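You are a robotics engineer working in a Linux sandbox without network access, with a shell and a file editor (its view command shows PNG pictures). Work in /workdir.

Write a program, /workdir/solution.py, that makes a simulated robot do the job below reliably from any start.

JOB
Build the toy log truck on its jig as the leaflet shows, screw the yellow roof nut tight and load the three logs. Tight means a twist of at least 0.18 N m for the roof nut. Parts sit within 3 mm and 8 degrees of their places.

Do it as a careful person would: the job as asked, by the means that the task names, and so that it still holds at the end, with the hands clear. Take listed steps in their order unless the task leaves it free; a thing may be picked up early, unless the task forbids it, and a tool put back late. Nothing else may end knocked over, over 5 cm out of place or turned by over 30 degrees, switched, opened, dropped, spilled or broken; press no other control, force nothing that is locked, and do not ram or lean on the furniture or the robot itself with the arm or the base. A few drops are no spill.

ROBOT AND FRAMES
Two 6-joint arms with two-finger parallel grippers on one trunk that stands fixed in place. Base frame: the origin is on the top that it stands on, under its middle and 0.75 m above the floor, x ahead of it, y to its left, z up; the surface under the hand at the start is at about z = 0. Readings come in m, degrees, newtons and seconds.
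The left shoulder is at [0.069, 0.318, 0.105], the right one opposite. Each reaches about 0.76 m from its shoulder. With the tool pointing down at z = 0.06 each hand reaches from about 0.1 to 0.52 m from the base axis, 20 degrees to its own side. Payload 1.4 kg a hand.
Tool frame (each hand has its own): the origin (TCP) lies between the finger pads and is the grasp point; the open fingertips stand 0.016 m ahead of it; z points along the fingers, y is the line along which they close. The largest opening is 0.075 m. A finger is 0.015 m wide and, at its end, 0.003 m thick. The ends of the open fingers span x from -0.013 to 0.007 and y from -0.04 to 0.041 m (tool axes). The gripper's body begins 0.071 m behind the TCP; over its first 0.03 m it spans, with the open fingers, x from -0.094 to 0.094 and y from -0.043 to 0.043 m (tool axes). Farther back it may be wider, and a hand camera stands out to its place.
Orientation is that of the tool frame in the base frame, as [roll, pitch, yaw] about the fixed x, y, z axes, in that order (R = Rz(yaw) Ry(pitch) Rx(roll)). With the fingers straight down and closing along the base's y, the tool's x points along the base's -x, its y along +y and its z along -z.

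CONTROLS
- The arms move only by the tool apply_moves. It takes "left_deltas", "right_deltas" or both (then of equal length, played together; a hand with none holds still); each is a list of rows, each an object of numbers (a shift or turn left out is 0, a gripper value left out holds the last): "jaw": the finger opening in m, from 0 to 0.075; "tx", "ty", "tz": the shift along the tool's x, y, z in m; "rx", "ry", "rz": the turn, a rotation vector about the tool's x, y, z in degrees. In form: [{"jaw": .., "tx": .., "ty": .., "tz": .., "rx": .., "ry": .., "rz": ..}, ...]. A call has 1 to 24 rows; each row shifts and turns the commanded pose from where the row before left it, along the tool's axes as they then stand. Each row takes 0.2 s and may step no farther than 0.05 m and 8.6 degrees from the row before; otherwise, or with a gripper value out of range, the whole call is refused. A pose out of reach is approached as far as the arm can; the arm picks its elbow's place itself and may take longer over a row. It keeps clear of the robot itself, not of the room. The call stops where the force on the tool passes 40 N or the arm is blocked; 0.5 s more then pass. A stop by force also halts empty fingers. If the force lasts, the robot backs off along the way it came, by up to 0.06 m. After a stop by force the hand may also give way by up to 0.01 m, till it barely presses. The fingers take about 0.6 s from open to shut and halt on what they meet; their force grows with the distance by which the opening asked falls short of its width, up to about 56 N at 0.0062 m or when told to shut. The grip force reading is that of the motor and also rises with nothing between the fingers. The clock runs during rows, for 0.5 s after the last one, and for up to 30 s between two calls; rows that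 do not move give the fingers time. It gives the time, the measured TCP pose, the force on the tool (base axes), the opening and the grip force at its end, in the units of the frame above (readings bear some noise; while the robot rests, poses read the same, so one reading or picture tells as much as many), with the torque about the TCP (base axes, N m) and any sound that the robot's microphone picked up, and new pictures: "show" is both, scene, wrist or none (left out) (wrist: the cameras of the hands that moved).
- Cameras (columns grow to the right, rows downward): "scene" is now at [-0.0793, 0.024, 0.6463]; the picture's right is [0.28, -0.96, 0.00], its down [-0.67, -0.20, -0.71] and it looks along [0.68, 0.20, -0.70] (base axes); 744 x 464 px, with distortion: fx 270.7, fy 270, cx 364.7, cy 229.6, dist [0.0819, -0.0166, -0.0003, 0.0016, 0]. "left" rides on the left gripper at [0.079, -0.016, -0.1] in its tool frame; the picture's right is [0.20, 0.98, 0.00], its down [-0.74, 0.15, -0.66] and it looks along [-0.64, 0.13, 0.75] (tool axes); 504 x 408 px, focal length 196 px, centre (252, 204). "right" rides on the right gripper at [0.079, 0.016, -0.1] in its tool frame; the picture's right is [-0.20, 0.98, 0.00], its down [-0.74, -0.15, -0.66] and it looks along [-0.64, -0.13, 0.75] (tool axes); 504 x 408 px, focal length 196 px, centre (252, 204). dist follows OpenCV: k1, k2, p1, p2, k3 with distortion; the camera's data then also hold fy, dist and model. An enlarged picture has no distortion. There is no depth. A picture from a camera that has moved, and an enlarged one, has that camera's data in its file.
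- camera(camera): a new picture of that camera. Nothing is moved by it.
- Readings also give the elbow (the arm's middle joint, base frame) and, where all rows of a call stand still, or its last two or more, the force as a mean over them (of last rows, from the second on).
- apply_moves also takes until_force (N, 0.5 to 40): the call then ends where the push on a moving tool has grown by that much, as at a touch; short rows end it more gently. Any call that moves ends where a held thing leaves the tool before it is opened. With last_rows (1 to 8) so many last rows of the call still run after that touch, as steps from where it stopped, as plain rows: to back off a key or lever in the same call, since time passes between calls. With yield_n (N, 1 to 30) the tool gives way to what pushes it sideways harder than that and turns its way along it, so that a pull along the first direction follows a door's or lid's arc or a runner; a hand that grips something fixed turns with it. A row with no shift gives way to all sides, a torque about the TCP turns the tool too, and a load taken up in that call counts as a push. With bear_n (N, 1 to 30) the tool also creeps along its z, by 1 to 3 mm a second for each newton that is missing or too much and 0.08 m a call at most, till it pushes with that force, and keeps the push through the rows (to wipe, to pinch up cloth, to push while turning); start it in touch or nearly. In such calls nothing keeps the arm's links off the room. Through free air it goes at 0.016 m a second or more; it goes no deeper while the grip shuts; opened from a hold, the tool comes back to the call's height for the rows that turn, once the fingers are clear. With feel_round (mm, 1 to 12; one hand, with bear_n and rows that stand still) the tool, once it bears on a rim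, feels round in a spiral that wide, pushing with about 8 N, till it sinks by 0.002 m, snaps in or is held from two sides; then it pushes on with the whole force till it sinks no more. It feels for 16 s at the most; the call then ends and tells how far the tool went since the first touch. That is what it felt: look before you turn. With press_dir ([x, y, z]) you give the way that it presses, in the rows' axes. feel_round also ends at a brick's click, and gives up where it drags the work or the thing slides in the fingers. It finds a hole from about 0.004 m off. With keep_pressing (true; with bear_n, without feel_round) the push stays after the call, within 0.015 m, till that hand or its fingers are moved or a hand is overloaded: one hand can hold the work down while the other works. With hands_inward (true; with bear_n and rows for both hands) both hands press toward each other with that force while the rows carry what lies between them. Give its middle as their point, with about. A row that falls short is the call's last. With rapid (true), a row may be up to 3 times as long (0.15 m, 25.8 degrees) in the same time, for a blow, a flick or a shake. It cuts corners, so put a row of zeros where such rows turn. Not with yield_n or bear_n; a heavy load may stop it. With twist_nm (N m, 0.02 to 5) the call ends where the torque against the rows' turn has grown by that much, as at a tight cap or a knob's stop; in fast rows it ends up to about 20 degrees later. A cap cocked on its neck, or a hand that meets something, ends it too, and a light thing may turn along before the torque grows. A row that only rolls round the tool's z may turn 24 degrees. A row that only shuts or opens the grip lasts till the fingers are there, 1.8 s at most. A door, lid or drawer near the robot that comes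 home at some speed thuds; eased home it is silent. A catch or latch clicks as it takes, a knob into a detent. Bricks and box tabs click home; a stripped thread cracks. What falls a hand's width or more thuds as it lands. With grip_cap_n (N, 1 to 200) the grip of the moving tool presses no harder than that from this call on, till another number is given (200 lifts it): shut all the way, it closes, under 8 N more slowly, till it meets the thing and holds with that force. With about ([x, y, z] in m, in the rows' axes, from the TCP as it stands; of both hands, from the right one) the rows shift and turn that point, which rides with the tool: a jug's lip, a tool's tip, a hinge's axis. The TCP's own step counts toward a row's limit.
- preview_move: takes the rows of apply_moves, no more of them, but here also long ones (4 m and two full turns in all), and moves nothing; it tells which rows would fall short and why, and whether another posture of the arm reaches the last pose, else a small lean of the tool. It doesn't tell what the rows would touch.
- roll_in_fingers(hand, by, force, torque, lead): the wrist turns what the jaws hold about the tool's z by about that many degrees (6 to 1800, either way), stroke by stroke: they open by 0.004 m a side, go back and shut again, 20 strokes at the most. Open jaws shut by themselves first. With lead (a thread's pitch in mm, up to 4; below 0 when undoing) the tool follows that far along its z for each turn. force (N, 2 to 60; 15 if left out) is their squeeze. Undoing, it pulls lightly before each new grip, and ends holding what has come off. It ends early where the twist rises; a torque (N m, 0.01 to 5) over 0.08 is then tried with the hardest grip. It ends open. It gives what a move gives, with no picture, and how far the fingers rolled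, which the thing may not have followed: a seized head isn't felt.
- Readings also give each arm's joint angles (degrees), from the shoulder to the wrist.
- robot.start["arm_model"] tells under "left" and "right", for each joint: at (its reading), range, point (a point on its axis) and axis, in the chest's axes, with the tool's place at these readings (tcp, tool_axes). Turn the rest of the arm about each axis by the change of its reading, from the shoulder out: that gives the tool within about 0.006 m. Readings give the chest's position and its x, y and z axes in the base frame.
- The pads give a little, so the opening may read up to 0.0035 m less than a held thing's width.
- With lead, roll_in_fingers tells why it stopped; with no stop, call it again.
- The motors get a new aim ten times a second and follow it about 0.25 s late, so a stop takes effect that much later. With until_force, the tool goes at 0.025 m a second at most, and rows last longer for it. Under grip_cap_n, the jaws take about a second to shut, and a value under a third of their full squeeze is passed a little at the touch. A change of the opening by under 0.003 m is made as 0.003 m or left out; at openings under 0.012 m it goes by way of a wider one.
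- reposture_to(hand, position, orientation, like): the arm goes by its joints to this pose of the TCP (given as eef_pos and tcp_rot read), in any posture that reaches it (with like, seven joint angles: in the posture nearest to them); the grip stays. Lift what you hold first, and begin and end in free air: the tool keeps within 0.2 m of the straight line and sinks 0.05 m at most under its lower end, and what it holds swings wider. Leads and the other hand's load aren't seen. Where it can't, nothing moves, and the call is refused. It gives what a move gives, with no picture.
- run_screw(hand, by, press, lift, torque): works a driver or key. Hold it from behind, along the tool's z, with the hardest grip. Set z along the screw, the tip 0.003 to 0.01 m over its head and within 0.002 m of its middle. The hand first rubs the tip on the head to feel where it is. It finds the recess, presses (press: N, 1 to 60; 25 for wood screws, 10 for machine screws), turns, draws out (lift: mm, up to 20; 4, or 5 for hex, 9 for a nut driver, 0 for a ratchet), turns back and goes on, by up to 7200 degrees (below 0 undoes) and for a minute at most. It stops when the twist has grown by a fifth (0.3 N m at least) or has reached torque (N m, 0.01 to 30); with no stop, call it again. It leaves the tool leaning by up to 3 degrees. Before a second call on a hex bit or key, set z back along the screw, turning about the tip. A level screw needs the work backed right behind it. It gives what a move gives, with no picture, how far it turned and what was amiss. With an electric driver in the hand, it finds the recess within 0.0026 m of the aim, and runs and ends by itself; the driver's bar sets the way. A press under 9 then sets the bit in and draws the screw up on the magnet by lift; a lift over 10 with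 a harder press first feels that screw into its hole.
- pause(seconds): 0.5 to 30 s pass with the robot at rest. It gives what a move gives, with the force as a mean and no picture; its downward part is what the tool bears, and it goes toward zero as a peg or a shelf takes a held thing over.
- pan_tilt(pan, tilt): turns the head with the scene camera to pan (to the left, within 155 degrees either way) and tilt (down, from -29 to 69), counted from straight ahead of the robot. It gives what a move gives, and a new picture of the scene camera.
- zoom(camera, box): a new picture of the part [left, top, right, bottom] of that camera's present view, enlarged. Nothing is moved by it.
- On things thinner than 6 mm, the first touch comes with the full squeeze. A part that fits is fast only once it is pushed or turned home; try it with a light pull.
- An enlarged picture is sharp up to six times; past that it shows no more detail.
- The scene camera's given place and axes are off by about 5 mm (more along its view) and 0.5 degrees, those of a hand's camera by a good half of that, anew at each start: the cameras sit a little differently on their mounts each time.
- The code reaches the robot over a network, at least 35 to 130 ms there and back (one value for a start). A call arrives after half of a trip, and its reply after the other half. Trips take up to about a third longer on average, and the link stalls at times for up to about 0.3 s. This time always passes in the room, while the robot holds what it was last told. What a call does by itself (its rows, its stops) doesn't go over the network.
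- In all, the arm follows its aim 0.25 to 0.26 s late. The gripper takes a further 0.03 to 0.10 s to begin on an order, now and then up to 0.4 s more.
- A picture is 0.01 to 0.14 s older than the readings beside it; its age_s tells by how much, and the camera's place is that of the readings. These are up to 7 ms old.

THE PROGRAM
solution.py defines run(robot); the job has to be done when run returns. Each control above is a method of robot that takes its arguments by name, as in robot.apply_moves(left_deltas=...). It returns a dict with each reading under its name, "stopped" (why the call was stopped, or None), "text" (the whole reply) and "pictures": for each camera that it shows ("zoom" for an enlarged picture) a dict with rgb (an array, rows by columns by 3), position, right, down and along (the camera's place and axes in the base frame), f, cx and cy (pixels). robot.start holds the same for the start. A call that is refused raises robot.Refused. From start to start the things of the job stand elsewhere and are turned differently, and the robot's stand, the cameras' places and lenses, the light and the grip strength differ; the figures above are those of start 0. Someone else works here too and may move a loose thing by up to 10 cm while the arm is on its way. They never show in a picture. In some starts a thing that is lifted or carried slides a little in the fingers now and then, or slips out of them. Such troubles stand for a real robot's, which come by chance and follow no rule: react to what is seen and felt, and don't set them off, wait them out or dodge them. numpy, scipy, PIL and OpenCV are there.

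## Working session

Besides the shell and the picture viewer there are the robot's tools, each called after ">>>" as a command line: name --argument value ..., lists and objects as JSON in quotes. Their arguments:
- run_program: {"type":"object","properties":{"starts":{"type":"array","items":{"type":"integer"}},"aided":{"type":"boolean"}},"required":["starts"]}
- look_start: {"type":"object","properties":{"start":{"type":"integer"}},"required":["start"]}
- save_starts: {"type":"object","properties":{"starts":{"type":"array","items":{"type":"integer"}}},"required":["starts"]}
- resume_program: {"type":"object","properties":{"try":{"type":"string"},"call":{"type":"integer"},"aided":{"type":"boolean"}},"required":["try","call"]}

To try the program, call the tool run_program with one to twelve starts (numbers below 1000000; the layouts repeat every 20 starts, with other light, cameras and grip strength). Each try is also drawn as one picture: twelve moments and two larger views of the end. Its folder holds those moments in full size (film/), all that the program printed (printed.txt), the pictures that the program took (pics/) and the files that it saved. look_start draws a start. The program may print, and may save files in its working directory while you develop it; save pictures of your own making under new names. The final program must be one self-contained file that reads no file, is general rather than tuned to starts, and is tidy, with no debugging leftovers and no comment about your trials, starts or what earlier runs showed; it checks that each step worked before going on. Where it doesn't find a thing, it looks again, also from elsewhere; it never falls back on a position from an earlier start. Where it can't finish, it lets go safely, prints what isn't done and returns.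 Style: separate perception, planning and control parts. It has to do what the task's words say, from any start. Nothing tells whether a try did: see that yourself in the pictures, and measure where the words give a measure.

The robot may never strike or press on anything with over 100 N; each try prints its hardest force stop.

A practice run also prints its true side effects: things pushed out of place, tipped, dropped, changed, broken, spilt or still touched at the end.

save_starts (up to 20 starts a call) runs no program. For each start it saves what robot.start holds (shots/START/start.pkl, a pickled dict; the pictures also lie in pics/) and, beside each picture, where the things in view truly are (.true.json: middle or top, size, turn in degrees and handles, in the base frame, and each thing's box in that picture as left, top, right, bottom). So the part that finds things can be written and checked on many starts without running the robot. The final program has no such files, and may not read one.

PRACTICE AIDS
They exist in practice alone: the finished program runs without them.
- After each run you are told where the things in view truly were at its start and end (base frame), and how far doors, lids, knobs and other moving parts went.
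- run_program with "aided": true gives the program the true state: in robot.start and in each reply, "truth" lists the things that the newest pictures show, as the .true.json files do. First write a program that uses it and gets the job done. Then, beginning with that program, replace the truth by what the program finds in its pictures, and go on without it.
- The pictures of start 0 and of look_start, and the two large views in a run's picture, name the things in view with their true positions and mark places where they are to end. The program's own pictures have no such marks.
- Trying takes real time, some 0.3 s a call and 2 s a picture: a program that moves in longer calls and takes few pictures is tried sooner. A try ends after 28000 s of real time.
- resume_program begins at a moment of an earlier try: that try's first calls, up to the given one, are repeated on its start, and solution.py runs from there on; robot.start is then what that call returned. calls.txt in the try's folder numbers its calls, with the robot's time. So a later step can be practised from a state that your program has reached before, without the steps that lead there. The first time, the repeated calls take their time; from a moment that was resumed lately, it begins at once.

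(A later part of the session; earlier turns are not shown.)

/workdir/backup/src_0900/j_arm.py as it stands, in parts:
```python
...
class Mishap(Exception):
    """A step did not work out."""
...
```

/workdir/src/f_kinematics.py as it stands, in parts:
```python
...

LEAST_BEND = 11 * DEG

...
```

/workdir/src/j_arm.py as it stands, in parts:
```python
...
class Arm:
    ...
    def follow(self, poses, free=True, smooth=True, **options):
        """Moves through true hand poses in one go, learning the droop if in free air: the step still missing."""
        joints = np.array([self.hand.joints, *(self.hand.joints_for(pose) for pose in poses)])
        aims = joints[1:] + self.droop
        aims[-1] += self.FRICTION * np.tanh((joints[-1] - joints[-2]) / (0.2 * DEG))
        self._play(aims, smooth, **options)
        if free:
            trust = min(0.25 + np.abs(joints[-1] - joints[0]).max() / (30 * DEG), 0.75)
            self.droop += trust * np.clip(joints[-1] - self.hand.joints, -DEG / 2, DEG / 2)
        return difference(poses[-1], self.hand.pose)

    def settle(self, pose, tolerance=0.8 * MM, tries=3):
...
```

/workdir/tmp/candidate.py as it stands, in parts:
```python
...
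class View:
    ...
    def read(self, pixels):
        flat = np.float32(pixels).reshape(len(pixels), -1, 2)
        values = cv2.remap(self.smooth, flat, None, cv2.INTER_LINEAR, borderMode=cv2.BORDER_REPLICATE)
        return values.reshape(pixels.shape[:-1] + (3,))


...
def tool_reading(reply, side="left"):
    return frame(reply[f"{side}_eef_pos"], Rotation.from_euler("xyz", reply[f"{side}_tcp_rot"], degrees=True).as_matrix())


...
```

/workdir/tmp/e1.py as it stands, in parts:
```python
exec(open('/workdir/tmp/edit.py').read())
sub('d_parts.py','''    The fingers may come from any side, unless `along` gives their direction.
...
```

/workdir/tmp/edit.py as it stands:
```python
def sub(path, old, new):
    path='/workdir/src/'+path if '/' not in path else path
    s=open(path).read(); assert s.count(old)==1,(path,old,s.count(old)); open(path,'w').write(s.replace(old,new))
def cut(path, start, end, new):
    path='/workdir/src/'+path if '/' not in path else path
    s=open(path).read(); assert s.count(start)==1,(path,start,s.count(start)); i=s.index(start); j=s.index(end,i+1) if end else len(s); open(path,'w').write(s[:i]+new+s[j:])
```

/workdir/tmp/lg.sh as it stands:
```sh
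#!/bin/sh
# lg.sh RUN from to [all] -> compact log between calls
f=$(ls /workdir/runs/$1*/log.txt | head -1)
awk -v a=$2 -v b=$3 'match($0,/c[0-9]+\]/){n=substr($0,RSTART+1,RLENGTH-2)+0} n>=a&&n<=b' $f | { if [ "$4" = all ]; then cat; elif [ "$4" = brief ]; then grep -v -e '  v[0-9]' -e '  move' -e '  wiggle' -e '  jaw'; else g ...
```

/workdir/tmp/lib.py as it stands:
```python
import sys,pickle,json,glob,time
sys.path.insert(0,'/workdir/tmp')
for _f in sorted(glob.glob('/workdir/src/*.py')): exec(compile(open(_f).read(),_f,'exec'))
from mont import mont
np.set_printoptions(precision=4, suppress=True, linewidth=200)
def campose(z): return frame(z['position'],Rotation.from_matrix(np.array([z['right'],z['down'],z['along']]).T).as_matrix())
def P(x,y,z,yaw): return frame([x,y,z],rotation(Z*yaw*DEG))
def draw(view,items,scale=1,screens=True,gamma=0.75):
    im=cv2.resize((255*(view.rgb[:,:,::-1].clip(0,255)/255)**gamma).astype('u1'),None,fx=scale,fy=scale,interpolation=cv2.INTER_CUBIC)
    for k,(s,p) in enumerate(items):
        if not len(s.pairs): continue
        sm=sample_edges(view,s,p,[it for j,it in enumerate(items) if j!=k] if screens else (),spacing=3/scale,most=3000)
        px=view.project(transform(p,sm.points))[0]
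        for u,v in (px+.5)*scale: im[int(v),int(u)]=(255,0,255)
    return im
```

```bash
cd /workdir; python3 - <<'E'
exec(open('/workdir/tmp/edit.py').read())
sub('f_kinematics.py','LEAST_BEND = 11 * DEG','LEAST_BEND = 26 * DEG')
sub('j_arm.py','''        if free:
            trust''','''        if free:
            if np.abs(joints[-1] - self.hand.joints).max() > 6 * DEG:
                self.aim = tool_reading(self.reply)
                raise Mishap("the arm did not get where it was sent")
            trust''')
E
W=175 sh tmp/lg.sh 027_start2 575 684 | grep -v "move 1 "; W=175 sh tmp/lg.sh 027_start3 590 620 | grep -v "move 1 "
```

```text
c580] jaw 0 0.0173
c581] move 2 (436,132,89) face -17 lean 10 miss [1.3,-0.9,5.0,-0.2,-0.5,-0.2] F [0,-0.8,-0.6] 
c582] taken [-0.7,0.3,0.1,-0.2,0.1,0]
c583] move 55 (339,235,142) face -82 lean 10 miss [2.4,1.5,-0.4,-0.1,0.3,-0.3] F [1.5,-0.4,1.7] 
c586] seat h 22.0 lead 22.8 [2.3,-2.5,22.8,0.3,0.2,0] in hand [-0.7,0.3,0,-0.2,0.1,0]
c586] gate 0.012
c591] seat h 15.0 lead 23.1 [-3.1,-1.2,23.0,-1.1,3.7,0] in hand [2.3,0.4,-7.9,0.3,3.7,0]
c591] MISHAP in check_hold the exhaust stack slid in the fingers
c591] RECOVER True
c592] ===== exhaust stack cpu 110 wall 1277
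c592] plan HELD (342,236,133) face -82 lean 14 -> (342,234,112) face -82 lean 14 direct w 19 cost 0.0
c596] seat h 22.0 lead 21.2 [-1.4,-0.2,21.2,-0.1,0.3,0] in hand [0,0.4,0,0.3,0,-0.1]
c596] gate 0.012
c601] seat h 15.0 lead 18.0 [-0.9,-0.5,18.0,0.2,-0.1,0] in hand [0,0.5,-0.1,0.3,-0.3,-0.1]
c606] seat h 15.0 lead 18.2 [-0.8,-0.6,18.2,0.3,0.3,0] in hand [0.1,0.4,-0.3,0.2,-0.1,-0.1]
c607] wiggle 23 (340,235,129) face -82 lean 14 miss [0.8,-1.2,-12.7,0.3,1.6,-0.3] F [-1.8,1.3,8.4] g 
c610] seat h 5.0 lead 18.1 [-0.9,-1.0,18.1,1.7,-0.1,0] in hand [0.1,0.4,-0.3,0.2,-0.1,-0.1]
c616] seat h 15.0 lead 18.1 [-0.7,-0.3,18.1,0.4,0.2,0] in hand [0.1,0.4,-0.3,0.2,-0.1,-0.1]
c617] wiggle 23 (341,235,129) face -82 lean 14 miss [0.4,-1.5,-13.8,0.4,1.7,-0.3] F [-2.5,1.2,11.4] g 
c620] seat h 5.0 lead 18.1 [-0.9,-0.5,18.1,1.8,-0.1,0] in hand [0.1,0.4,-0.3,0.2,-0.1,-0.1]
c626] seat h 15.0 lead 18.1 [-0.7,0.1,18.1,0.7,0.4,0] in hand [0.1,0.4,-0.3,0.2,0.1,-0.1]
c627] wiggle 23 (341,235,129) face -82 lean 15 miss [-0.1,-1.2,-15.2,0.3,1.9,-0.2] F [-1.0,1.6,14.7] g 
c630] seat h 5.0 lead 18.1 [-0.8,-0.1,18.1,2.1,0.2,0] in hand [0.2,0.4,-0.3,0.2,0.3,0]
c636] seat h 15.0 lead 18.0 [-0.7,0.7,18.0,0.7,0.4,0] in hand [0.2,0.4,-0.3,0.2,0.3,0]
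c637] wiggle 23 (344,235,128) face -83 lean 15 miss [-2.3,-1.4,-15.9,0.3,2.6,0.2] F [-1.5,0.8,15.4] g 
c640] seat h 5.0 lead 17.4 [-1.2,2.5,17.4,2.8,-0.1,0] in hand [0.2,0.4,-0.3,0.2,0.3,0]
c641] MISHAP in pass_gate the exhaust stack does not go in
c641] RECOVER True
c642] ===== exhaust stack cpu 121 wall 1399
c642] plan HELD (346,235,129) face -83 lean 14 -> (342,234,112) face -82 lean 14 direct w 19 cost 0.0
c646] seat h 22.0 lead 17.4 [-0.7,3.5,17.4,0.3,0.5,0] in hand [0.2,0.4,-0.3,0.2,0.3,0]
c646] gate 0.012
c651] seat h 15.0 lead 17.3 [-0.7,3.2,17.3,0.9,0.4,0] in hand [0.2,0.4,-0.3,0.2,0.3,0]
c656] seat h 15.0 lead 17.4 [-0.7,3.0,17.4,1.2,0.3,0] in hand [0.2,0.4,-0.3,0.2,0.3,0]
c661] seat h 15.0 lead 24.2 [-5.7,1.0,22.8,7.0,-19.3,0] in hand [-3.6,0.4,-6.4,-2.1,-20.0,0.5]
c661] MISHAP in check_hold the exhaust stack slid in the fingers
c661] RECOVER 0
c662] move 22 (339,223,126) face -82 lean 6 miss [5.3,2.3,-1.1,0.9,-0.6,0] F [-2.2,-0.1,7.8] 
c663] move 56 (236,527,68) face -15 lean 9 miss [3.2,7.5,11.7,2.3,-1.2,0.1] F [-0.2,0.1,1.5] 
c670] jaw 0.024 0.0239
c671] move 4 (230,524,70) face -15 lean 17 miss [4.4,4.7,9.2,1.9,-1.8,0] F [-0.4,-1.1,-2.1] 
c671] forget exhaust stack [226. 531. 39.] 0
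c671] ===== exhaust stack cpu 127 wall 1458
c676] move 39 (143,617,199) face 75 lean 18 miss [2.7,1.4,11.2,2.4,-0.8,0.2] F [0.5,0.4,-0.6] 
c681] found exhaust stack [-707. 1348. 7.] [0.93 0.34 0.12]
c682] examine scene True yaw 20
c682] MISHAP in transfer no way is found to bring the exhaust stack from where it is to its place
c682] RECOVER True
c683] jaw 0.031 0.031
c684] move 4 (144,617,216) face 75 lean 17 miss [-0.3,0,4.0,0.7,0,-0.2] F [-1.4,-7.1,-7.2] 
c684] ===== exhaust stack cpu 140 wall 1487
c590] jaw 0.034 0.034
c591] move 4 (348,287,173) face 76 lean 10 miss [4.1,-1.4,6.4,0,-0.1,-0.2] F [-1.5,-0.5,-1.4] 
c594] CHECK True roof nut [-0.4,-0.1,0,0.0,0,0.0]
c594] ===== exhaust stack cpu 123 wall 1266
c595] examine scene True yaw -1
c595] plan (467,208,55) face -21 lean 10 -> (350,241,120) face -82 lean 10 direct w 19 cost 0.0
c595] jaw 0.034 0.034
c596] move 58 (463,213,89) face -20 lean 10 miss [3.4,-4.6,6.0,-0.3,-0.4,-0.8] F [2.1,-1.1,2.7] 
c598] examine left True yaw -179
c609] jaw 0 0.0173
c610] move 2 (457,210,78) face -21 lean 8 miss [5.6,-0.9,10.1,-0.4,-1.4,0.2] F [0.5,0.3,-0.7] 
c611] MISHAP in check_hold the exhaust stack slid in the fingers
c611] RECOVER True
c611] ===== exhaust stack cpu 126 wall 1283
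c611] plan HELD (457,208,76) face -22 lean 8 -> (350,246,114) face -92 lean 9 direct w 19 cost 0.0
c612] move 50 (346,247,135) face -92 lean 9 miss [3.7,-0.3,1.3,-0.2,-0.6,-0.2] F [0.4,0.3,1.3] 
c615] seat h 22.0 lead 21.4 [0.1,-4.7,21.4,-0.5,0.3,0] in hand [0.4,0.5,-0.4,-0.6,0.3,0.1]
c615] gate 0.012
c620] seat h 15.0 lead 14.1 [0.2,-1.0,14.1,-0.2,-0.1,0] in hand [0.4,0.6,-0.4,-0.7,0.3,0.1]
```

```bash
cd /workdir; W=190 sh tmp/lg.sh 027_start2 581 601 all | grep -v "move 1 "
```

```text
c581] move 2 (436,132,89) face -17 lean 10 miss [1.3,-0.9,5.0,-0.2,-0.5,-0.2] F [0,-0.8,-0.6] 
c582] v299 left f196 wheel 0.65/92 d0.3,0.2; log 0.77/83 d1.1,0.1; exhau 0.62/50 d0.4,0.4; stake 0.69/42 d0.5,0.8; log 0.70/29 d0.7,0.1
c582] taken [-0.7,0.3,0.1,-0.2,0.1,0]
c583] move 55 (339,235,142) face -82 lean 10 miss [2.4,1.5,-0.4,-0.1,0.3,-0.3] F [1.5,-0.4,1.7] 
c584] v300 left f196 roof 0.79/54 d0.6,0.1; cab 0.09/92 d0.3,0.1; wheel 0.59/62 d1.1,0.4; roof 0.59/258 d1.1,0.4; exhau 0.28/51 d0.7,0.1; hood 0.63/29 d0.3,0.1
c585] v301 left f685 roof 0.81/140 d0.2,0.1; exhau 0.43/177 d0.3,0.1; hood 0.55/99 d0.1,0.1
c586] v302 scene f1906 wheel 0.73/190 d0.3,0.1; wheel 0.64/213 d0.1,0.0; exhau 0.37/26 d1.5,0.5; hood 0.52/332 d0.1,0.1
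c586] seat h 22.0 lead 22.8 [2.3,-2.5,22.8,0.3,0.2,0] in hand [-0.7,0.3,0,-0.2,0.1,0]
c586] gate 0.012
c589] v303 left f196 roof 0.84/55 d0.3,0.0; wheel 0.59/66 d0.4,0.1; roof 0.58/260 d0.6,0.2; exhau 0.28/44 d0.4,0.1; log 0.63/33 d1.6,0.2; hood 0.58/20 d0.2,0.0
c590] v304 left f685 roof 0.83/166 d0.1,0.0; exhau 0.40/149 d0.4,0.1; hood 0.59/73 d0.2,0.1
c591] v305 scene f1926 wheel 0.74/195 d0.1,0.0; wheel 0.65/212 d0.1,0.0; exhau 0.62/23 d8.6,3.7; hood 0.54/334 d0.1,0.1
c591] seat h 15.0 lead 23.1 [-3.1,-1.2,23.0,-1.1,3.7,0] in hand [2.3,0.4,-7.9,0.3,3.7,0]
c591] MISHAP in check_hold the exhaust stack slid in the fingers
c591] RECOVER True
c592] ===== exhaust stack cpu 110 wall 1277
c592] plan HELD (342,236,133) face -82 lean 14 -> (342,234,112) face -82 lean 14 direct w 19 cost 0.0
c594] v306 left f196 roof 0.87/57 d1.0,0.2; wheel 0.56/68 d0.4,0.1; roof 0.53/243 d0.6,0.2; exhau 0.25/47 d0.1,0.8; hood 0.57/18 d0.2,0.1; log 0.62/32 d0.7,0.1
c595] v307 left f687 roof 0.86/169 d0.1,0.0; hood 0.67/61 d0.1,0.1; exhau 0.33/170 d0.7,2.0
c596] v308 scene f1906 wheel 0.75/190 d0.1,0.0; wheel 0.70/214 d0.1,0.0; hood 0.54/328 d0.1,0.0; exhau 0.39/19 d0.1,0.7
c596] seat h 22.0 lead 21.2 [-1.4,-0.2,21.2,-0.1,0.3,0] in hand [0,0.4,0,0.3,0,-0.1]
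c596] gate 0.012
c599] v309 left f196 roof 0.85/59 d0.3,0.1; wheel 0.60/68 d0.5,0.2; roof 0.53/241 d0.5,0.1; hood 0.65/14 d0.1,0.0; log 0.69/32 d0.4,0.0; exhau 0.25/49 d0.4,0.9
c600] v310 left f687 roof 0.84/202 d0.1,0.0; hood 0.66/49 d0.1,0.1; exhau 0.29/155 d2.1,8.1
c601] v311 scene f1926 wheel 0.73/196 d0.1,0.0; wheel 0.68/209 d0.1,0.0; hood 0.57/328 d0,0.0; exhau 0.45/18 d0.1,0.3
c601] seat h 15.0 lead 18.0 [-0.9,-0.5,18.0,0.2,-0.1,0] in hand [0,0.5,-0.1,0.3,-0.3,-0.1]
```

```bash
cd /workdir; python3 tmp/show.py 027_start2 3 0.7 301 301r 305 307 310r 305r
```

```text
(no output)
```

View /workdir/tmp/m.png

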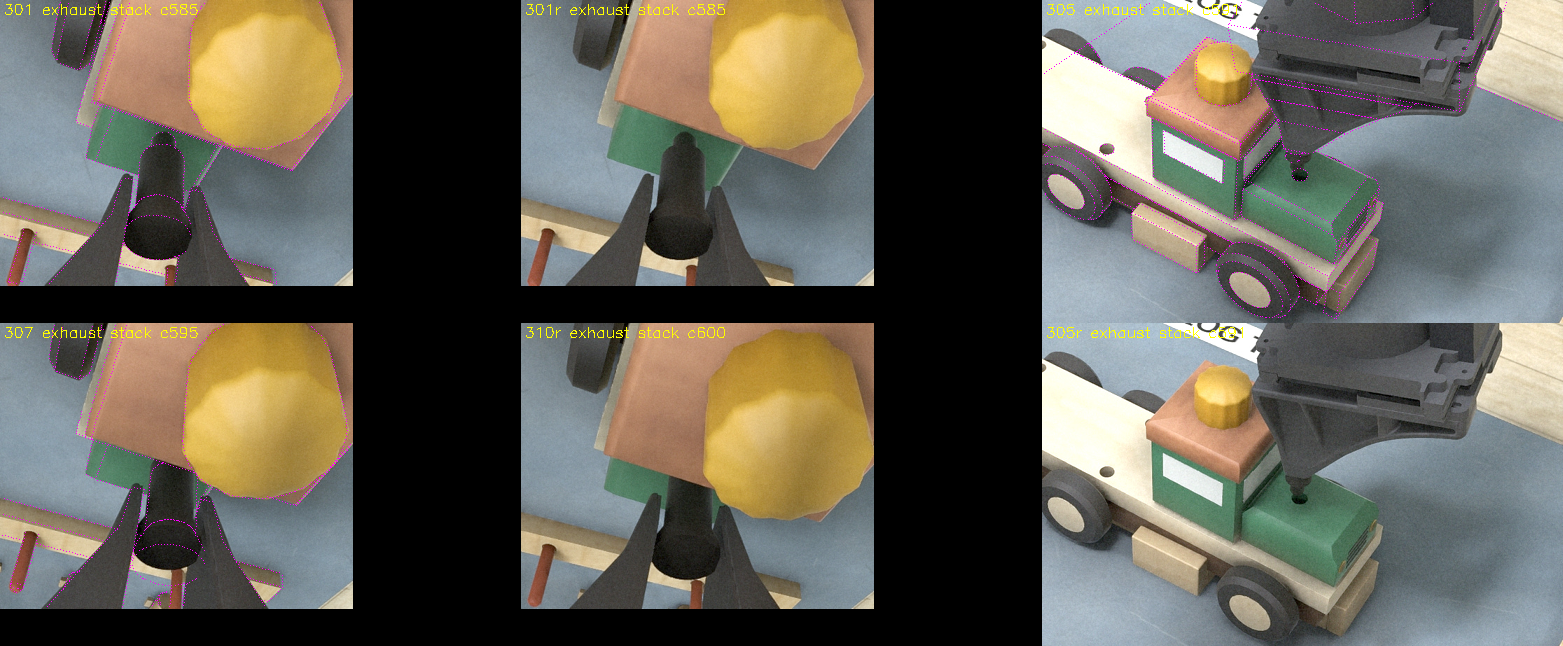

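```bash
cd /workdir; cat src/b_shapes.py; cat src/a_geometry.py | sed -n 1,125p; cat tmp/snapb.py tmp/state.py
```

```text
# ======================================================================================================
# Shapes: convex solids and flat markings, given in millimetres
# ======================================================================================================

# Each paint's range in log brightness, log red over green and log green over blue, with the mat at MAT_COLOUR.
MAT_COLOUR = np.array([100.0, 118.0, 130.0])
PAINTS = {
    "mat": ((4.5, 5.0), (-0.17, -0.13), (-0.11, -0.07)),
    "wood": ((4.2, 6.0), (-0.04, 0.08), (0.01, 0.17)),
    "pine": ((4.2, 5.7), (0.03, 0.13), (0.12, 0.26)),
    "log": ((4.1, 5.4), (0.09, 0.21), (0.19, 0.37)),
    "brown": ((3.4, 4.7), (0.08, 0.24), (0.04, 0.22)),
    "orange": ((3.6, 5.2), (0.22, 0.45), (0.09, 0.34)),
    "red": ((3.5, 5.0), (0.45, 0.95), (0.10, 0.45)),
    "glossy red": ((3.0, 5.2), (0.15, 0.95), (0.05, 0.45)),
    "yellow": ((3.8, 5.5), (0.13, 0.36), (0.50, 1.40)),
    "shaded yellow": ((3.0, 5.8), (0.08, 0.36), (0.28, 1.40)),
    "green": ((3.2, 5.2), (-0.80, -0.25), (0.04, 0.34)),
    "black": ((2.0, 4.3), (-0.07, 0.04), (-0.07, 0.05)),
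    "steel": ((3.6, 6.0), (-0.07, 0.08), (-0.07, 0.08)),
    "white": ((4.9, 6.0), (-0.06, 0.04), (-0.05, 0.08)),
}


@dataclass
class Solid:
    points: np.ndarray
    planes: np.ndarray
    paint: str

    def __post_init__(self):
        self.middle = (self.points.min(0) + self.points.max(0)) / 2
        self.radius = np.linalg.norm(self.points - self.middle, axis=1).max()


class Shape:
    """A rigid model: its solids hide and collide, and its edges, true to `roughness`, are what a camera can measure."""

    def __init__(self, roughness=0.2):
        self.roughness, self.solids = roughness * MM, []
        self.points = np.zeros((0, 3))
        self.pairs = np.zeros((0, 2), int)
        self.normals = np.zeros((0, 2, 3))
        self.rounded = np.zeros(0, bool)
        self.paints = np.zeros(0, int)

    def _add_edges(self, points, pairs, normals, rounded, paint):
        self.pairs = np.vstack([self.pairs, np.asarray(pairs, int).reshape(-1, 2) + len(self.points)])
        self.points = np.vstack([self.points, points])
        self.normals = np.vstack([self.normals, np.reshape(normals, (-1, 2, 3))])
        self.rounded = np.r_[self.rounded, rounded].astype(bool)
        self.paints = np.r_[self.paints, np.full(len(pairs), list(PAINTS).index(paint))]

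    def solid(self, points, paint, crease=25, edges=True):
        """Adds a convex solid. Edges flatter than `crease` degrees show only as outlines."""
        points = np.asarray(points, float) * MM
        hull = ConvexHull(points)
        normals = hull.equations[:, :3]
        face = np.repeat(np.arange(len(normals)), 3)
        other = hull.neighbors.ravel()
        pairs = hull.simplices[:, [[1, 2], [0, 2], [0, 1]]].reshape(-1, 2)
        cosine = np.sum(normals[face] * normals[other], 1)
        keep = (other > face) & (cosine < np.cos(DEG)) & edges
        self._add_edges(points, pairs[keep], np.stack([normals[face], normals[other]], 1)[keep],
                        cosine[keep] > np.cos(crease * DEG), paint)
        planes = hull.equations[np.unique(hull.equations.round(5) + 0.0, axis=0, return_index=True)[1]]
        self.solids.append(Solid(points, planes, paint))
        return self

    def marking(self, points, normal, paint):
        """Adds the closed rim of a hole or of a painted patch; `paint` is what surrounds it."""
        index = np.arange(len(points))
        self._add_edges(np.asarray(points, float) * MM, np.c_[index, np.roll(index, 1)],
                        np.tile(normal, (len(points), 2, 1)), np.zeros(len(points)), paint)
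        return self

    def keep_edges(self, keep):
        self.pairs, self.normals = self.pairs[keep], self.normals[keep]
        self.rounded, self.paints = self.rounded[keep], self.paints[keep]

    def include(self, other, pose):
        """Adds all of another shape at a pose."""
        self.pairs = np.vstack([self.pairs, other.pairs + len(self.points)])
        self.points = np.vstack([self.points, transform(pose, other.points)])
        self.normals = np.vstack([self.normals, other.normals @ pose[:3, :3].T])
        self.rounded = np.r_[self.rounded, other.rounded]
        self.paints = np.r_[self.paints, other.paints]
        for solid in other.solids:
            self.solids.append(Solid(transform(pose, solid.points), solid.planes @ inverse(pose), solid.paint))
        return self

    @cached_property
    def middle(self):
        return (self.points.min(0) + self.points.max(0)) / 2

    @cached_property
    def radius(self):
        return np.linalg.norm(self.points - self.middle, axis=1).max()

    @cached_property
    def probes(self):
        """Points some 3 mm apart on all edges and one inside each solid, for testing contact with other shapes."""
        start, end = self.points[self.pairs[:, 0]], self.points[self.pairs[:, 1]]
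        counts = np.ceil(np.linalg.norm(end - start, axis=1) / (3 * MM)).astype(int) + 1
        points = np.vstack([np.linspace(a, b, count) for a, b, count in zip(start, end, counts)])
        outermost = np.argsort(-np.linalg.norm(points - self.middle, axis=1))
        cells = np.round(points[outermost] / (2.5 * MM))
        kept = outermost[np.unique(cells, axis=0, return_index=True)[1]]
        return np.vstack([points[kept], *(solid.middle for solid in self.solids)])

    def hides(self, points, eye):
        """Which points this shape hides from the eye, all in the shape's frame."""
        hidden = np.zeros(len(points), bool)
        rays = eye - points
        lengths = np.sum(rays ** 2, 1)

        def pass_near(body):
            along = np.clip(np.sum((body.middle - points) * rays, 1) / lengths, 0, 1)
            return np.linalg.norm(points + along[:, None] * rays - body.middle, axis=1) < body.radius

        for solid in self.solids if pass_near(self).any() else ():
            near = np.flatnonzero(pass_near(solid) & ~hidden)
            if len(near):
                height = points[near] @ solid.planes[:, :3].T + solid.planes[:, 3] + 0.25 * MM
                rate = rays[near] @ solid.planes[:, :3].T
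                crossing = -height / np.where(np.abs(rate) < 1e-12, 1e-12, rate)
                enter = np.where(rate < -1e-12, crossing, 0).max(1).clip(0)
                leave = np.where(rate >= -1e-12, crossing, 1).min(1).clip(max=1)
                hidden[near] = enter < leave
        return hidden

    def clearance(self, points, limit):
        """A lower bound of the points' least distance from the shape, up to a limit; below zero inside it."""
        for solid in self.solids:
            near = points[np.sum((points - solid.middle) ** 2, 1) < (solid.radius + max(limit, 0)) ** 2]
            if len(near):
                limit = min(limit, (near @ solid.planes[:, :3].T + solid.planes[:, 3]).max(1).min())
        return limit


def gap(shape, pose, bodies, limit=0.02):
    """The room between a shape and the nearest of some (shape, pose), up to a limit; below zero where they overlap."""
    middle = transform(pose, shape.middle)
    for other, other_pose in bodies:
        if np.linalg.norm(transform(other_pose, other.middle) - middle) < shape.radius + other.radius + limit:
            change = inverse(other_pose) @ pose
            limit = other.clearance(transform(change, shape.probes), limit)
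            limit = shape.clearance(transform(inverse(change), other.probes), limit)
    return limit


def rectangle(x, y, z):
    return [(x[0], y[0], z), (x[1], y[0], z), (x[1], y[1], z), (x[0], y[1], z)]


def square(half, z, x=0.0):
    return rectangle((x - half, x + half), (-half, half), z)


def circle(radius, z, x=0.0, y=0.0, corners=32):
    angles = np.arange(corners) * 2 * np.pi / corners
    return [(x + radius * np.cos(a), y + radius * np.sin(a), z) for a in angles]


def block(x, y, z, bevel=0.0):
    """A box whose top edges may be bevelled."""
    points = rectangle(x, y, z[0]) + rectangle(x, y, z[1] - bevel)
    if bevel:
        points += rectangle((x[0] + bevel, x[1] - bevel), (y[0] + bevel, y[1] - bevel), z[1])
    return points


def turned(profile, x=0.0, y=0.0, corners=32):
    """A body of revolution about z, from its (radius, z) profile."""
    return [point for radius, z in profile for point in circle(radius, z, x, y, corners)]


def quarter_turn(points, quarters):
    return np.asarray(points) @ rotation(Z * quarters * np.pi / 2).T
"""Builds the toy log truck on its jig.

Perception fits measured models of the parts to the edges in the pictures, planning picks grasps and
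paths with the arm's own model, and control closes the loop with the hand camera and the sense of touch.
"""
import itertools
from dataclasses import dataclass, field
from functools import cached_property, lru_cache

import cv2
import numpy as np
from numpy.lib.stride_tricks import sliding_window_view
from scipy.linalg import block_diag
from scipy.spatial import ConvexHull
from scipy.spatial.transform import Rotation

MM = 0.001
DEG = np.pi / 180
X, Y, Z = np.eye(3)


# ======================================================================================================
# Geometry: poses are 4 x 4 matrices, in metres and radians
# ======================================================================================================

def unit(vector):
    return vector / np.maximum(np.linalg.norm(vector, axis=-1, keepdims=True), 1e-12)


def cross(a, b):
    return np.array([a[1] * b[2] - a[2] * b[1], a[2] * b[0] - a[0] * b[2], a[0] * b[1] - a[1] * b[0]])


def skew(v):
    return np.array([[0, -v[2], v[1]], [v[2], 0, -v[0]], [-v[1], v[0], 0]])


def rotation(vector):
    return cv2.Rodrigues(np.asarray(vector, float))[0]


def rotation_vector(matrix):
    return Rotation.from_matrix(matrix[:3, :3]).as_rotvec()


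def rotation_between(a, b):
    """The shortest turn that takes direction a to direction b."""
    axis = np.cross(a, b)
    return rotation(unit(axis) * np.arctan2(np.linalg.norm(axis), a @ b))


def angle_between(a, b):
    return np.arctan2(np.linalg.norm(np.cross(a, b)), a @ b)


def frame(position=(0, 0, 0), axes=np.eye(3)):
    pose = np.eye(4)
    pose[:3, :3], pose[:3, 3] = axes, position
    return pose


def turn(axis, angle):
    return frame(axes=rotation(np.asarray(axis) * angle))


def inverse(pose):
    return frame(-pose[:3, :3].T @ pose[:3, 3], pose[:3, :3].T)


def transform(pose, points):
    return np.asarray(points) @ pose[:3, :3].T + pose[:3, 3]


def shifted(pose, shift):
    return frame(pose[:3, 3] + shift, pose[:3, :3])


def nudged(pose, step):
    """The pose shifted by step[:3] and turned about its own origin by step[3:], both in the outer axes."""
    return frame(pose[:3, 3] + step[:3], rotation(step[3:]) @ pose[:3, :3])


def turned_about(pose, point, vector):
    """The pose turned about a point by a rotation vector."""
    return frame(point, rotation(vector)) @ frame(-point) @ pose


def difference(goal, pose):
    """The step for which nudged(pose, step) is the goal."""
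    return np.r_[goal[:3, 3] - pose[:3, 3], rotation_vector(goal[:3, :3] @ pose[:3, :3].T)]


def distance(goal, pose):
    """How far apart two poses are: (metres, radians)."""
    step = difference(goal, pose)
    return np.linalg.norm(step[:3]), np.linalg.norm(step[3:])


def carry(lever):
    """Turns a step about one point into the same step about the point that lies `lever` farther."""
    matrix = np.eye(6)
    matrix[:3, 3:] = -skew(lever)
    return matrix


def spread(millimetres, degrees):
    """The covariance of a step with these standard deviations, each one number or three."""
    return np.diag(np.r_[np.broadcast_to(millimetres, 3) * MM, np.broadcast_to(degrees, 3) * DEG] ** 2)


def raised(poses, height):
    """A pose, or a stack of poses, shifted straight up."""
    poses = poses.copy()
    poses[..., 2, 3] += height
    return poses


def corners(middle, half_size):
    return np.asarray(middle) + np.array(list(itertools.product((-1, 1), repeat=3))) * half_size


def heading(pose):
    return np.arctan2(pose[1, 0], pose[0, 0])
exec(open('/workdir/tmp/show.py').read().split("if __name__")[0])
def bench_of(run,i):
    e=load(run)['log'][i]; s=e['after']; b=Bench(pickle.load(open('/workdir/shots/0/start.pkl','rb')))
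    b.hand.joints=s['joints']; b.hand.stand.pose=s['stand']; b.hand.correct(np.r_[np.zeros(6),s['errors']]); b.opening=s['opening']; b.hand.pose=s['hand']
    for n,p,h in s['things']:
        t=b.add(KINDS[n],inverse(b.hand.pose)@p if h else p,spread(1,1),b.hand if h else None)
    return b
# offline: load a frozen state.  b = state('014_start4', call)
exec(open('/workdir/tmp/lib.py').read())
import os
_cwd=os.getcwd(); os.chdir('/workdir/tmp'); exec(open('/workdir/tmp/hook.py').read()); os.chdir(_cwd)
def say(*a): pass
_st=pickle.load(open('/workdir/shots/0/start.pkl','rb')); START0=base64.b64encode(zlib.compress(pickle.dumps(_st)))
class Fake: start=_st
STEPS=leaflet_steps()
def state(run,call): return thaw(open(glob.glob(f'/workdir/runs/{run}*/state_{call}.bin')[0],'rb').read(),Fake(),STEPS)
def seat_named(n): return next(s for s in STEPS if s.name.startswith(n))
```

```bash
cd /workdir; W=200 sh tmp/lg.sh 027_start3 167 180 ; grep -m1 BLOCKED runs/027_start3/log.txt | cut -c1-420; echo; W=170 sh tmp/lg.sh 027_start5 166 176; echo;  W=170 sh tmp/lg.sh 027_start5 386 412
```

```text
c168] move 1 (378,630,30) face 90 lean 9 miss [0.4,0.2,1.2,-0.2,-0.1,-0.1] F [-1.0,-1.0,-0.3] 
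c169] move 1 (379,631,30) face 90 lean 9 miss [0.3,-0.6,0.9,0.1,0.2,-0.1] F [-2.9,-2.8,-0.6] 
c170] jaw 0 0.0594
c171] BLOCKED stopped in row 3 (left hand): the held thing left the tool; the commanded pose is now the measured one 1]
left joints allow a turn about the tool's z of: [170.0,-70.0]
chest position: [0,-0.0002,0.1049]
chest axes: [[1.0,0,0.0],[0,1.0,0],[0,0.0,1.0]]
head pan,tilt: [32.9,49.9]
stopped in row 3 (left hand): the held thing left the tool; the commanded pose is now the measured one
c171] MISHAP in follow the arm was stopped (stopped in row 3 (left hand): the held thing left the tool; the commanded pose is now the measured one)
c171] RECOVER True
c172] BLOCKED stopped in row 1 (left hand): the held thing left the tool; the commanded pose is now the measured one 1]
left joints allow a turn about the tool's z of: [170.0,-70.0]
chest position: [0,-0.0002,0.1049]
chest axes: [[1.0,0,0.0],[0,1.0,0],[0,0.0,1.0]]
head pan,tilt: [32.9,49.9]
stopped in row 1 (left hand): the held thing left the tool; the commanded pose is now the measured one
c172] MISHAP in follow the arm was stopped (stopped in row 1 (left hand): the held thing left the tool; the commanded pose is now the measured one)
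c172] ===== deck cpu 55 wall 333
c173] forget deck [363. 628. 54.] 0
c173] examine scene True yaw -91
c173] plan (363,622,60) face 89 lean 13 -> (352,326,58) face 89 lean 12 direct w 60 cost 0.3
c174] jaw 0.075 0.0748
c175] move 15 (365,623,95) face 89 lean 12 miss [-2.1,-0.8,5.1,0.7,-0.2,-0.4] F [2.9,3.1,1.3] 
c177] forget deck [363. 628. 54.] 2
c177] found deck [389. 631. 20.] [-0. -0. 1.]
c177] examine left False yaw -91
c177] MISHAP in take the deck lies otherwise than it seemed
c177] RECOVER True
c177] jaw 0.075 0.0748
c178] move 4 (366,624,132) face 89 lean 13 miss [-0.6,-1.5,3.0,0.2,-0.3,0.2] F [2.5,3.3,1.0] 
c178] ===== deck cpu 59 wall 344
c179] examine scene True yaw -91
c179] plan (389,629,31) face 89 lean 9 -> (352,330,63) face 89 lean 9 direct w 60 cost 0.8
c179] jaw 0.075 0.0748
c180] move 12 (388,630,72) face 89 lean 9 miss [1.1,-1.4,-1.0,-0.3,-0.1,0.1] F [-0.3,0.1,1.3] 
[ 189.8 c171] BLOCKED stopped in row 3 (left hand): the held thing left the tool; the commanded pose is now the measured one 1]

c166] jaw 0 0.0596
c167] move 2 (377,629,67) face 90 lean 9 miss [1.0,0.6,3.5,0.3,-0.3,0] F [-1.9,-2.4,-2.4] 
c168] taken [0.2,-0.1,-0.8,0.3,-0.1,0]
c169] move 68 (343,329,162) face 90 lean 9 miss [-0.4,1.1,1.8,-0.1,-0.4,0.1] F [0.4,0.7,-0.8] 
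c172] seat h 101.0 lead 92.9 [-0.8,-0.6,93.5,-0.6,0.3,0] in hand [1.2,0,5.4,0.1,-0.1,-0.1]
c172] gate 0.091
c172] MISHAP in check_hold the deck slid in the fingers
c172] RECOVER True
c173] move 1 (342,331,168) face 90 lean 9 miss [0.5,-0.7,1.9,0,-0.2,-0.1] F [-0.3,-0.2,-2.1] 
c173] ===== deck cpu 56 wall 333
c173] plan HELD (342,331,168) face 90 lean 9 -> (343,331,69) face 90 lean 9 direct w 60 cost 0.0
c174] move 1 (343,331,169) face 90 lean 9 miss [-0.1,-0.1,0.8,0,-0.1,-0.1] F [-1.0,-0.1,-2.9] 

c387] move 1 (281,452,32) face 141 lean 10 miss [-0.6,-0.7,0.7,0.2,0.1,-0.2] F [2.4,4.0,0.9] g 
c389] move 1 (281,451,32) face 141 lean 10 miss [-0.3,0.2,0.6,0.3,0,0] F [1.2,0.5,-1.0] 
c390] jaw 0 0.0272
c391] BLOCKED stopped in row 3 (left hand): the held thing left the tool; the commanded pose is now the measured one 9]
left joints allow a turn about the tool's z of: [220.0,-20.0]
chest position: [0,-0.0001,0.105]
chest axes: [[1.0,0,0.0],[0,1.0,0],[0,0.0,1.0]]
head pan,tilt: [32.3,50.4]
stopped in row 3 (left hand): the held thing left the tool; the commanded pose is now the measured one
c391] MISHAP in follow the arm was stopped (stopped in row 3 (left hand): the held thing left the tool; the commanded pose is now the measured one)
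c391] RECOVER True
c392] move 4 (282,450,112) face 141 lean 10 miss [-1.0,1.4,-0.2,0.2,-0.2,-0.1] F [-0.3,0.1,-1.4] 
c392] forget roof nut [280. 452. 62.] 0
c392] ===== roof nut cpu 90 wall 680
c396] found roof nut [277. 451. 22.] [-0. 0. 1.]
c397] examine scene True yaw -3
c397] plan (278,451,32) face 147 lean 10 -> (343,292,148) face -120 lean 10 direct w 29 cost 0.8
c398] jaw 0.044 0.0444
c399] move 5 (279,452,73) face 146 lean 10 miss [-1.0,-0.8,-0.5,-0.1,0,0.2] F [1.4,2.7,0.3] 
c401] examine left True yaw -1
c402] move 1 (279,451,73) face 147 lean 10 miss [-0.5,-0.2,-0.3,-0.1,0,0.1] F [0.4,0.8,-0.5] 
c403] move 1 (278,452,59) face 147 lean 10 miss [-0.3,-0.7,-1.0,-0.4,0.3,0] F [0.3,0.7,1.6] g 
c404] move 1 (277,451,44) face 147 lean 10 miss [0.6,-0.2,-0.6,-0.6,0.4,-0.2] F [-0.5,-0.5,0.9] g 
c406] move 1 (278,450,33) face 147 lean 10 miss [0.4,0.7,-0.3,-0.4,0.3,0] F [-0.1,0.6,0.4] g 
c408] move 1 (277,450,33) face 147 lean 10 miss [0.8,0.9,-0.3,-0.3,0.2,-0.2] F [-1.1,-0.5,-0.4] 
c409] move 1 (278,451,33) face 147 lean 10 miss [0.1,0,-0.2,0,-0.1,0] F [-0.9,-0.5,0.9] 
c410] jaw 0 0.0278
c411] move 2 (278,450,72) face 147 lean 10 miss [-0.5,1.2,0.3,0,0,0.0] F [0.6,0.9,-1.1] 
c412] taken [-0.4,0,0.0,0,0.1,0]
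```

```bash
cd /workdir; W=170 sh tmp/lg.sh 027_start5 1047 1092 | grep -v "move 1 "| head -40; echo; W=150 sh tmp/lg.sh 027_start5 412 662 | grep -v -e "move 1 " -e jaw | awk 'NR<=32 || NR%12==0' | head -60; grep "=====" runs/027_start5/log.txt | cut -c1-70 | tail -22
```

```text
c1052] jaw 0 0.0166
c1053] move 2 (336,-29,72) face -90 lean 0 miss [0.1,-0.9,0.5,0.1,0.1,-0.1] F [-2.5,4.3,-2.2] 
c1054] taken [-1.1,-0.1,0.4,0,0.3,0]
c1056] move 106 (333,396,128) face 88 lean 20 miss [-1.5,-1.3,0.1,0.4,-0.5,0.1] F [4.7,1.7,2.7] 
c1059] seat h 50.0 lead 44.6 [-1.5,3.8,44.6,0,-2.6,-1.7] in hand [-1.5,0.5,6.3,0,3.0,0.3]
c1059] gate 0.04
c1059] MISHAP in check_hold the log slid in the fingers
c1059] RECOVER True
c1060] move 2 (331,394,134) face 90 lean 20 miss [-1.1,-0.9,-0.2,0.5,-0.1,-0.5] F [1.1,0.8,0.7] 
c1060] ===== log 2 cpu 177 wall 1793
c1060] plan HELD (331,394,134) face 90 lean 20 -> (333,393,99) face 89 lean 11 direct w 18 cost 0.0
c1061] move 2 (332,393,134) face 89 lean 10 miss [1.3,0.2,0.6,0.1,-0.2,-0.4] F [-0.8,0.1,-1.5] 
c1064] seat h 50.0 lead 55.1 [-0.1,-2.3,55.1,0,4.1,2.5] in hand [1.3,0.1,-6.3,-0.1,-4.3,-0.9]
c1064] gate 0.04
c1064] MISHAP in check_hold the log slid in the fingers
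c1064] RECOVER True
c1064] ===== log 2 cpu 178 wall 1797
c1064] plan HELD (331,395,134) face 90 lean 10 -> (332,396,92) face -91 lean 20 direct w 18 cost 0.0
c1066] move 53 (332,395,127) face -92 lean 20 miss [0.3,1.2,1.1,0.5,-0.5,-0.1] F [1.5,1.1,1.6] 
c1069] seat h 50.0 lead 48.5 [1.1,-1.0,48.5,0,0.3,-0.2] in hand [0.2,0.1,0,0.0,0.6,-0.5]
c1069] gate 0.04
c1074] seat h 43.0 lead 43.1 [0.4,0.5,43.1,0,0.3,-0.3] in hand [0.2,0.1,0.1,0,0.7,-0.4]
c1075] wiggle 23 (332,396,111) face -92 lean 20 miss [0.2,-0.3,-0.3,-0.1,0,0.4] F [0.3,0.3,0] g 
c1078] seat h 33.0 lead 26.2 [5.8,3.1,26.2,0,-2.1,-2.0] in hand [-6.9,1.5,7.5,0,-2.0,0.4]
c1082] seat h 14.0 lead 12.9 [-0.6,1.2,12.9,0,-0.6,-0.3] in hand [-6.8,1.6,7.8,0,-2.4,0.3]
c1084] jaw 0.024 0.0236
c1085] move 4 (331,402,131) face -91 lean 20 miss [-0.8,0.3,1.7,0.1,-0.3,0.2] F [-2.8,0.2,-3.4] 
c1088] CHECK False log 2 [-3.9,0.5,0.3,0,-0.7,0]
c1088] MISHAP in install the log 2 does not sit in its place
c1088] RECOVER 0
c1089] jaw 0.031 0.0308
c1090] move 4 (331,401,172) face -91 lean 21 miss [-0.3,-1.0,0.2,-0.2,0.6,-0.1] F [-0.8,-0.5,-1.4] 
c1090] ===== log 2 cpu 183 wall 1841
c1091] examine scene True yaw -3
c1091] MISHAP in transfer no way is found to bring the log 2 from where it is to its place
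c1091] RECOVER True
c1092] jaw 0.038 0.0376

c412] taken [-0.4,0,0.0,0,0.1,0]
c415] move 73 (345,291,167) face -120 lean 10 miss [-1.2,1.6,-0.7,0.5,0.4,-0.2] F [0.7,0.7,0.5] 
c418] seat h 18.0 lead 17.9 [2.3,-0.1,17.9,0.1,-0.2,0] in hand [-0.4,0,0,0.1,0.4,0]
c423] seat h 11.0 lead 11.1 [0.2,-1.2,11.1,0.1,0,0.0] in hand [-0.3,0,0,0.3,0.7,0]
c428] seat h 11.0 lead 11.7 [-0.1,-0.5,11.7,0.1,0.2,0] in hand [-0.3,0,0,0.3,0.9,0.1]
c434] seat h 8.0 lead 7.0 [-0.5,-0.3,7.0,0.3,0.4,0] in hand [-0.3,0.1,0,0.4,1.2,0.1]
c435] wiggle 2 (344,291,155) face -128 lean 10 miss [-0.9,0,-1.2,-0.2,0.5,-0.2] F [1.7,-0.6,0.8] g 
c437] nut [ 41.93 -0.09 107.74]
c439] wiggle 4 (344,291,155) face -98 lean 10 miss [-1.4,0.4,-0.2,-0.4,0.4,0] F [-1.9,-0.3,-0.5] 
c441] nut [ 41.92 -0.13 107.38]
c445] wiggle 4 (344,292,155) face -128 lean 10 miss [-1.0,-0.7,-1.5,-0.2,0.5,0] F [2.4,-1.8,0.5] g 
c447] nut [ 41.91 -0.14 107.48]
c449] wiggle 4 (343,293,154) face -98 lean 10 miss [-0.5,-1.3,0.1,-0.3,0.2,-0.1] F [-2.2,1.6,-0.9] 
c451] nut [ 41.9 -0.14 107.28]
c454] wiggle 4 (344,292,155) face -128 lean 10 miss [-1.6,-1.0,-1.5,-0.3,0.5,-0.3] F [1.2,-0.7,0.5] g 
c456] nut [ 41.91 -0.12 107.2 ]
c458] wiggle 4 (342,293,155) face -98 lean 10 miss [0,-1.7,-1.5,-0.1,0.1,0.2] F [-2.1,0.8,-0.8] 
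c460] nut [ 41.86 -0.1 107.36]
c463] wiggle 4 (344,293,154) face -128 lean 10 miss [-1.6,-1.2,-1.2,-0.2,0.5,-0.5] F [0.7,-0.9,1.3] g 
c465] nut [ 41.87 -0.09 107.35]
c467] wiggle 4 (344,293,154) face -97 lean 10 miss [-1.5,-1.6,-0.1,-0.2,0.4,-0.2] F [-2.1,0.5,-1.5] 
c469] nut [ 41.84 -0.08 107.32]
c472] wiggle 4 (344,293,154) face -127 lean 10 miss [-2.0,-1.2,-1.3,-0.4,0.5,-0.9] F [2.2,-1.7,1.6] g 
c474] nut [ 41.84 -0.06 107.29]
c476] wiggle 4 (343,293,155) face -97 lean 10 miss [-0.9,-1.8,-0.8,-0.3,0,-0.4] F [1.7,-1.6,1.1] 
c478] nut [ 41.82 -0.06 107.2 ]
c482] wiggle 4 (344,292,154) face -128 lean 10 miss [-1.4,-0.6,-1.2,-0.3,0.3,0.1] F [0,-2.4,1.2] g 
c484] nut [ 41.82 -0.05 107.16]
c486] wiggle 4 (343,292,154) face -98 lean 10 miss [-0.8,-0.5,-0.3,-0.1,0.4,0] F [-0.7,-0.1,0.4] 
c488] nut [ 41.81 -0.05 106.96]
c491] wiggle 4 (344,292,154) face -128 lean 10 miss [-1.4,-1.0,-1.4,-0.1,0.4,-0.3] F [1.3,-1.3,2.2] g 
c493] nut [ 41.81 -0.04 106.98]
c502] nut [ 41.78 -0.02 107.01]
c530] nut [ 41.75 0.03 106.49]
c559] nut [ 41.71 0.05 106.39]
c588] nut [ 41.68 0.07 106.34]
c615] nut [ 41.65 0.05 105.87]
c643] nut [ 41.66 0.02 105.66]
[ 325.4 c331] ===== roof cpu 79 wall 588
[ 368.8 c376] ===== roof nut cpu 87 wall 657
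[ 389.4 c392] ===== roof nut cpu 90 wall 680
[ 625.1 c659] ===== roof nut cpu 110 wall 1091
[ 819.0 c768] ===== exhaust stack cpu 118 wall 1401
[ 859.4 c810] ===== stake 1 cpu 128 wall 1454
[ 905.9 c861] ===== stake 2 cpu 137 wall 1524
[ 947.4 c907] ===== stake 3 cpu 145 wall 1583
[ 983.3 c945] ===== stake 4 cpu 152 wall 1633
[1023.7 c987] ===== log 1 cpu 159 wall 1686
[1078.3 c1034] ===== log 2 cpu 169 wall 1758
[1114.4 c1060] ===== log 2 cpu 177 wall 1793
[1115.8 c1064] ===== log 2 cpu 178 wall 1797
[1143.4 c1090] ===== log 2 cpu 183 wall 1841
[1175.7 c1093] ===== log 2 cpu 327 wall 2006
[1207.9 c1096] ===== log 2 cpu 466 wall 2163
[1240.0 c1099] ===== log 2 cpu 602 wall 2314
[1272.1 c1102] ===== log 2 cpu 742 wall 2474
[1304.3 c1105] ===== log 2 cpu 877 wall 2628
[1336.4 c1108] ===== log 2 cpu 1013 wall 2783
[1368.3 c1111] ===== log 2 cpu 1152 wall 2942
[1400.3 c1114] ===== log 2 cpu 1281 wall 3088
```

```bash
cd /workdir; W=190 sh tmp/lg.sh 027_start5 1054 1088 all | grep " v[0-9]"
```

```text
c1054] v527 left f196 log 0.72/95 d0.4,0.4; log 0.65/93 d0.9,0.2; stake 0.88/53 d1.0,0.1
c1057] v528 left f196 log 0.67/95 d0.2,0.3; log 0.76/49 d0.7,0.3; wheel 0.72/88 d0.2,0.1; deck 0.89/97 d0.4,0.2; stake 0.74/24 d0.1,0.1; stake 0.65/26 d0.2,0.0
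c1058] v529 left f687 log 0.74/151 d0.1,0.1; log 0.84/29 d1.6,0.4; wheel 0.22/250 d0.6,0.1; deck 0.06/78 d0,0.0
c1059] v530 scene f2007 log 0.66/133 d5.2,3.0; log 0.62/75 d0.5,0.3; roof 0.75/69 d0.1,0.0; deck 0.85/130 d0,0.0
c1062] v531 left f196 log 0.80/89 d5.2,3.1; log 0.77/59 d2.1,0.4; deck 0.90/69 d1.0,0.1; roof 0.65/121 d0.2,0.1; stake 0.71/28 d0.1,0.0
c1063] v532 left f685 log 0.74/127 d0.8,0.8; log 0.83/56 d0.2,0.1; deck 0.93/57 d0.2,0.1
c1064] v533 scene f2007 log 0.64/151 d2.5,1.0; log 0.59/77 d0.1,0.0; roof 0.79/69 d0.1,0.0; deck 0.89/130 d0,0.0
c1067] v534 left f196 log 0.61/102 d0.3,0.7; log 0.75/19 d1.1,0.2; deck 0.86/104 d0.3,0.1; stake 0.75/26 d0.4,0.1
c1068] v535 left f685 log 0.65/163 d0.3,0.3; deck 0.86/126 d0.3,0.1
c1069] v536 scene f2007 log 0.02/44 d0,0.0; log 0.64/15 d0.3,0.0; roof 0.71/68 d0.2,0.1; deck 0.84/130 d0.1,0.1
c1072] v537 left f196 log 0.70/25 d1.2,0.2; deck 0.84/102 d0.4,0.0; stake 0.77/30 d0.1,0.0; log 0.67/96 d0.1,0.1
c1073] v538 left f687 log 0.72/151 d0.1,0.2; deck 0.85/130 d0.2,0.1
c1074] v539 scene f1980 log 0.03/37 d0,0.0; roof 0.73/66 d0.2,0.0; deck 0.82/145 d0,0.0
c1076] v540 left f196 log 0.65/103 d5.5,4.0; log 0.72/53 d0.5,0.1; deck 0.90/119 d0.4,0.0; stake 0.78/31 d0.1,0.0
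c1077] v541 left f687 log 0.62/179 d5.8,1.5; log 0.80/42 d0.1,0.0; deck 0.87/157 d0.3,0.0
c1078] v542 scene f2002 log 0.20/20 d1.1,0.5; roof 0.74/69 d0,0.0; deck 0.81/156 d0.1,0.0
c1080] v543 left f196 log 0.48/87 d0.3,0.4; log 0.65/51 d0.6,0.2; deck 0.85/126 d0.5,0.1; stake 0.26/33 d0.1,0.0
c1081] v544 left f685 log 0.66/154 d0.2,0.4; log 0.79/51 d0.2,0.2; deck 0.81/139 d0.3,0.1
c1082] v545 scene f2002 log 0.12/31 d0.2,0.1; roof 0.76/67 d0.1,0.0; deck 0.76/160 d0.1,0.0
c1086] v546 left f196 log 0.70/75 d6.8,0.6; log 0.56/64 d1.4,0.3; deck 0.67/117 d0.6,0.0; roof 0.49/12 d0.7,0.0
c1087] v547 left f468 log 0.84/184 d1.1,0.2; log 0.52/135 d0.5,0.1; deck 0.64/281 d0.2,0.1; stake 0.10/67 d0.1,0.0; stake 0.11/61 d0.2,0.0
c1088] v548 scene f1976 log 0.50/128 d0.7,0.2; roof 0.78/64 d0.3,0.0; deck 0.75/197 d0.1,0.1; roof 0.63/314 d0,0.0
```

```bash
cd /workdir; python3 tmp/show.py 027_start5 3 0.66 528 529 530 531 532 533 540 541 548
```

```text
(no output)
```

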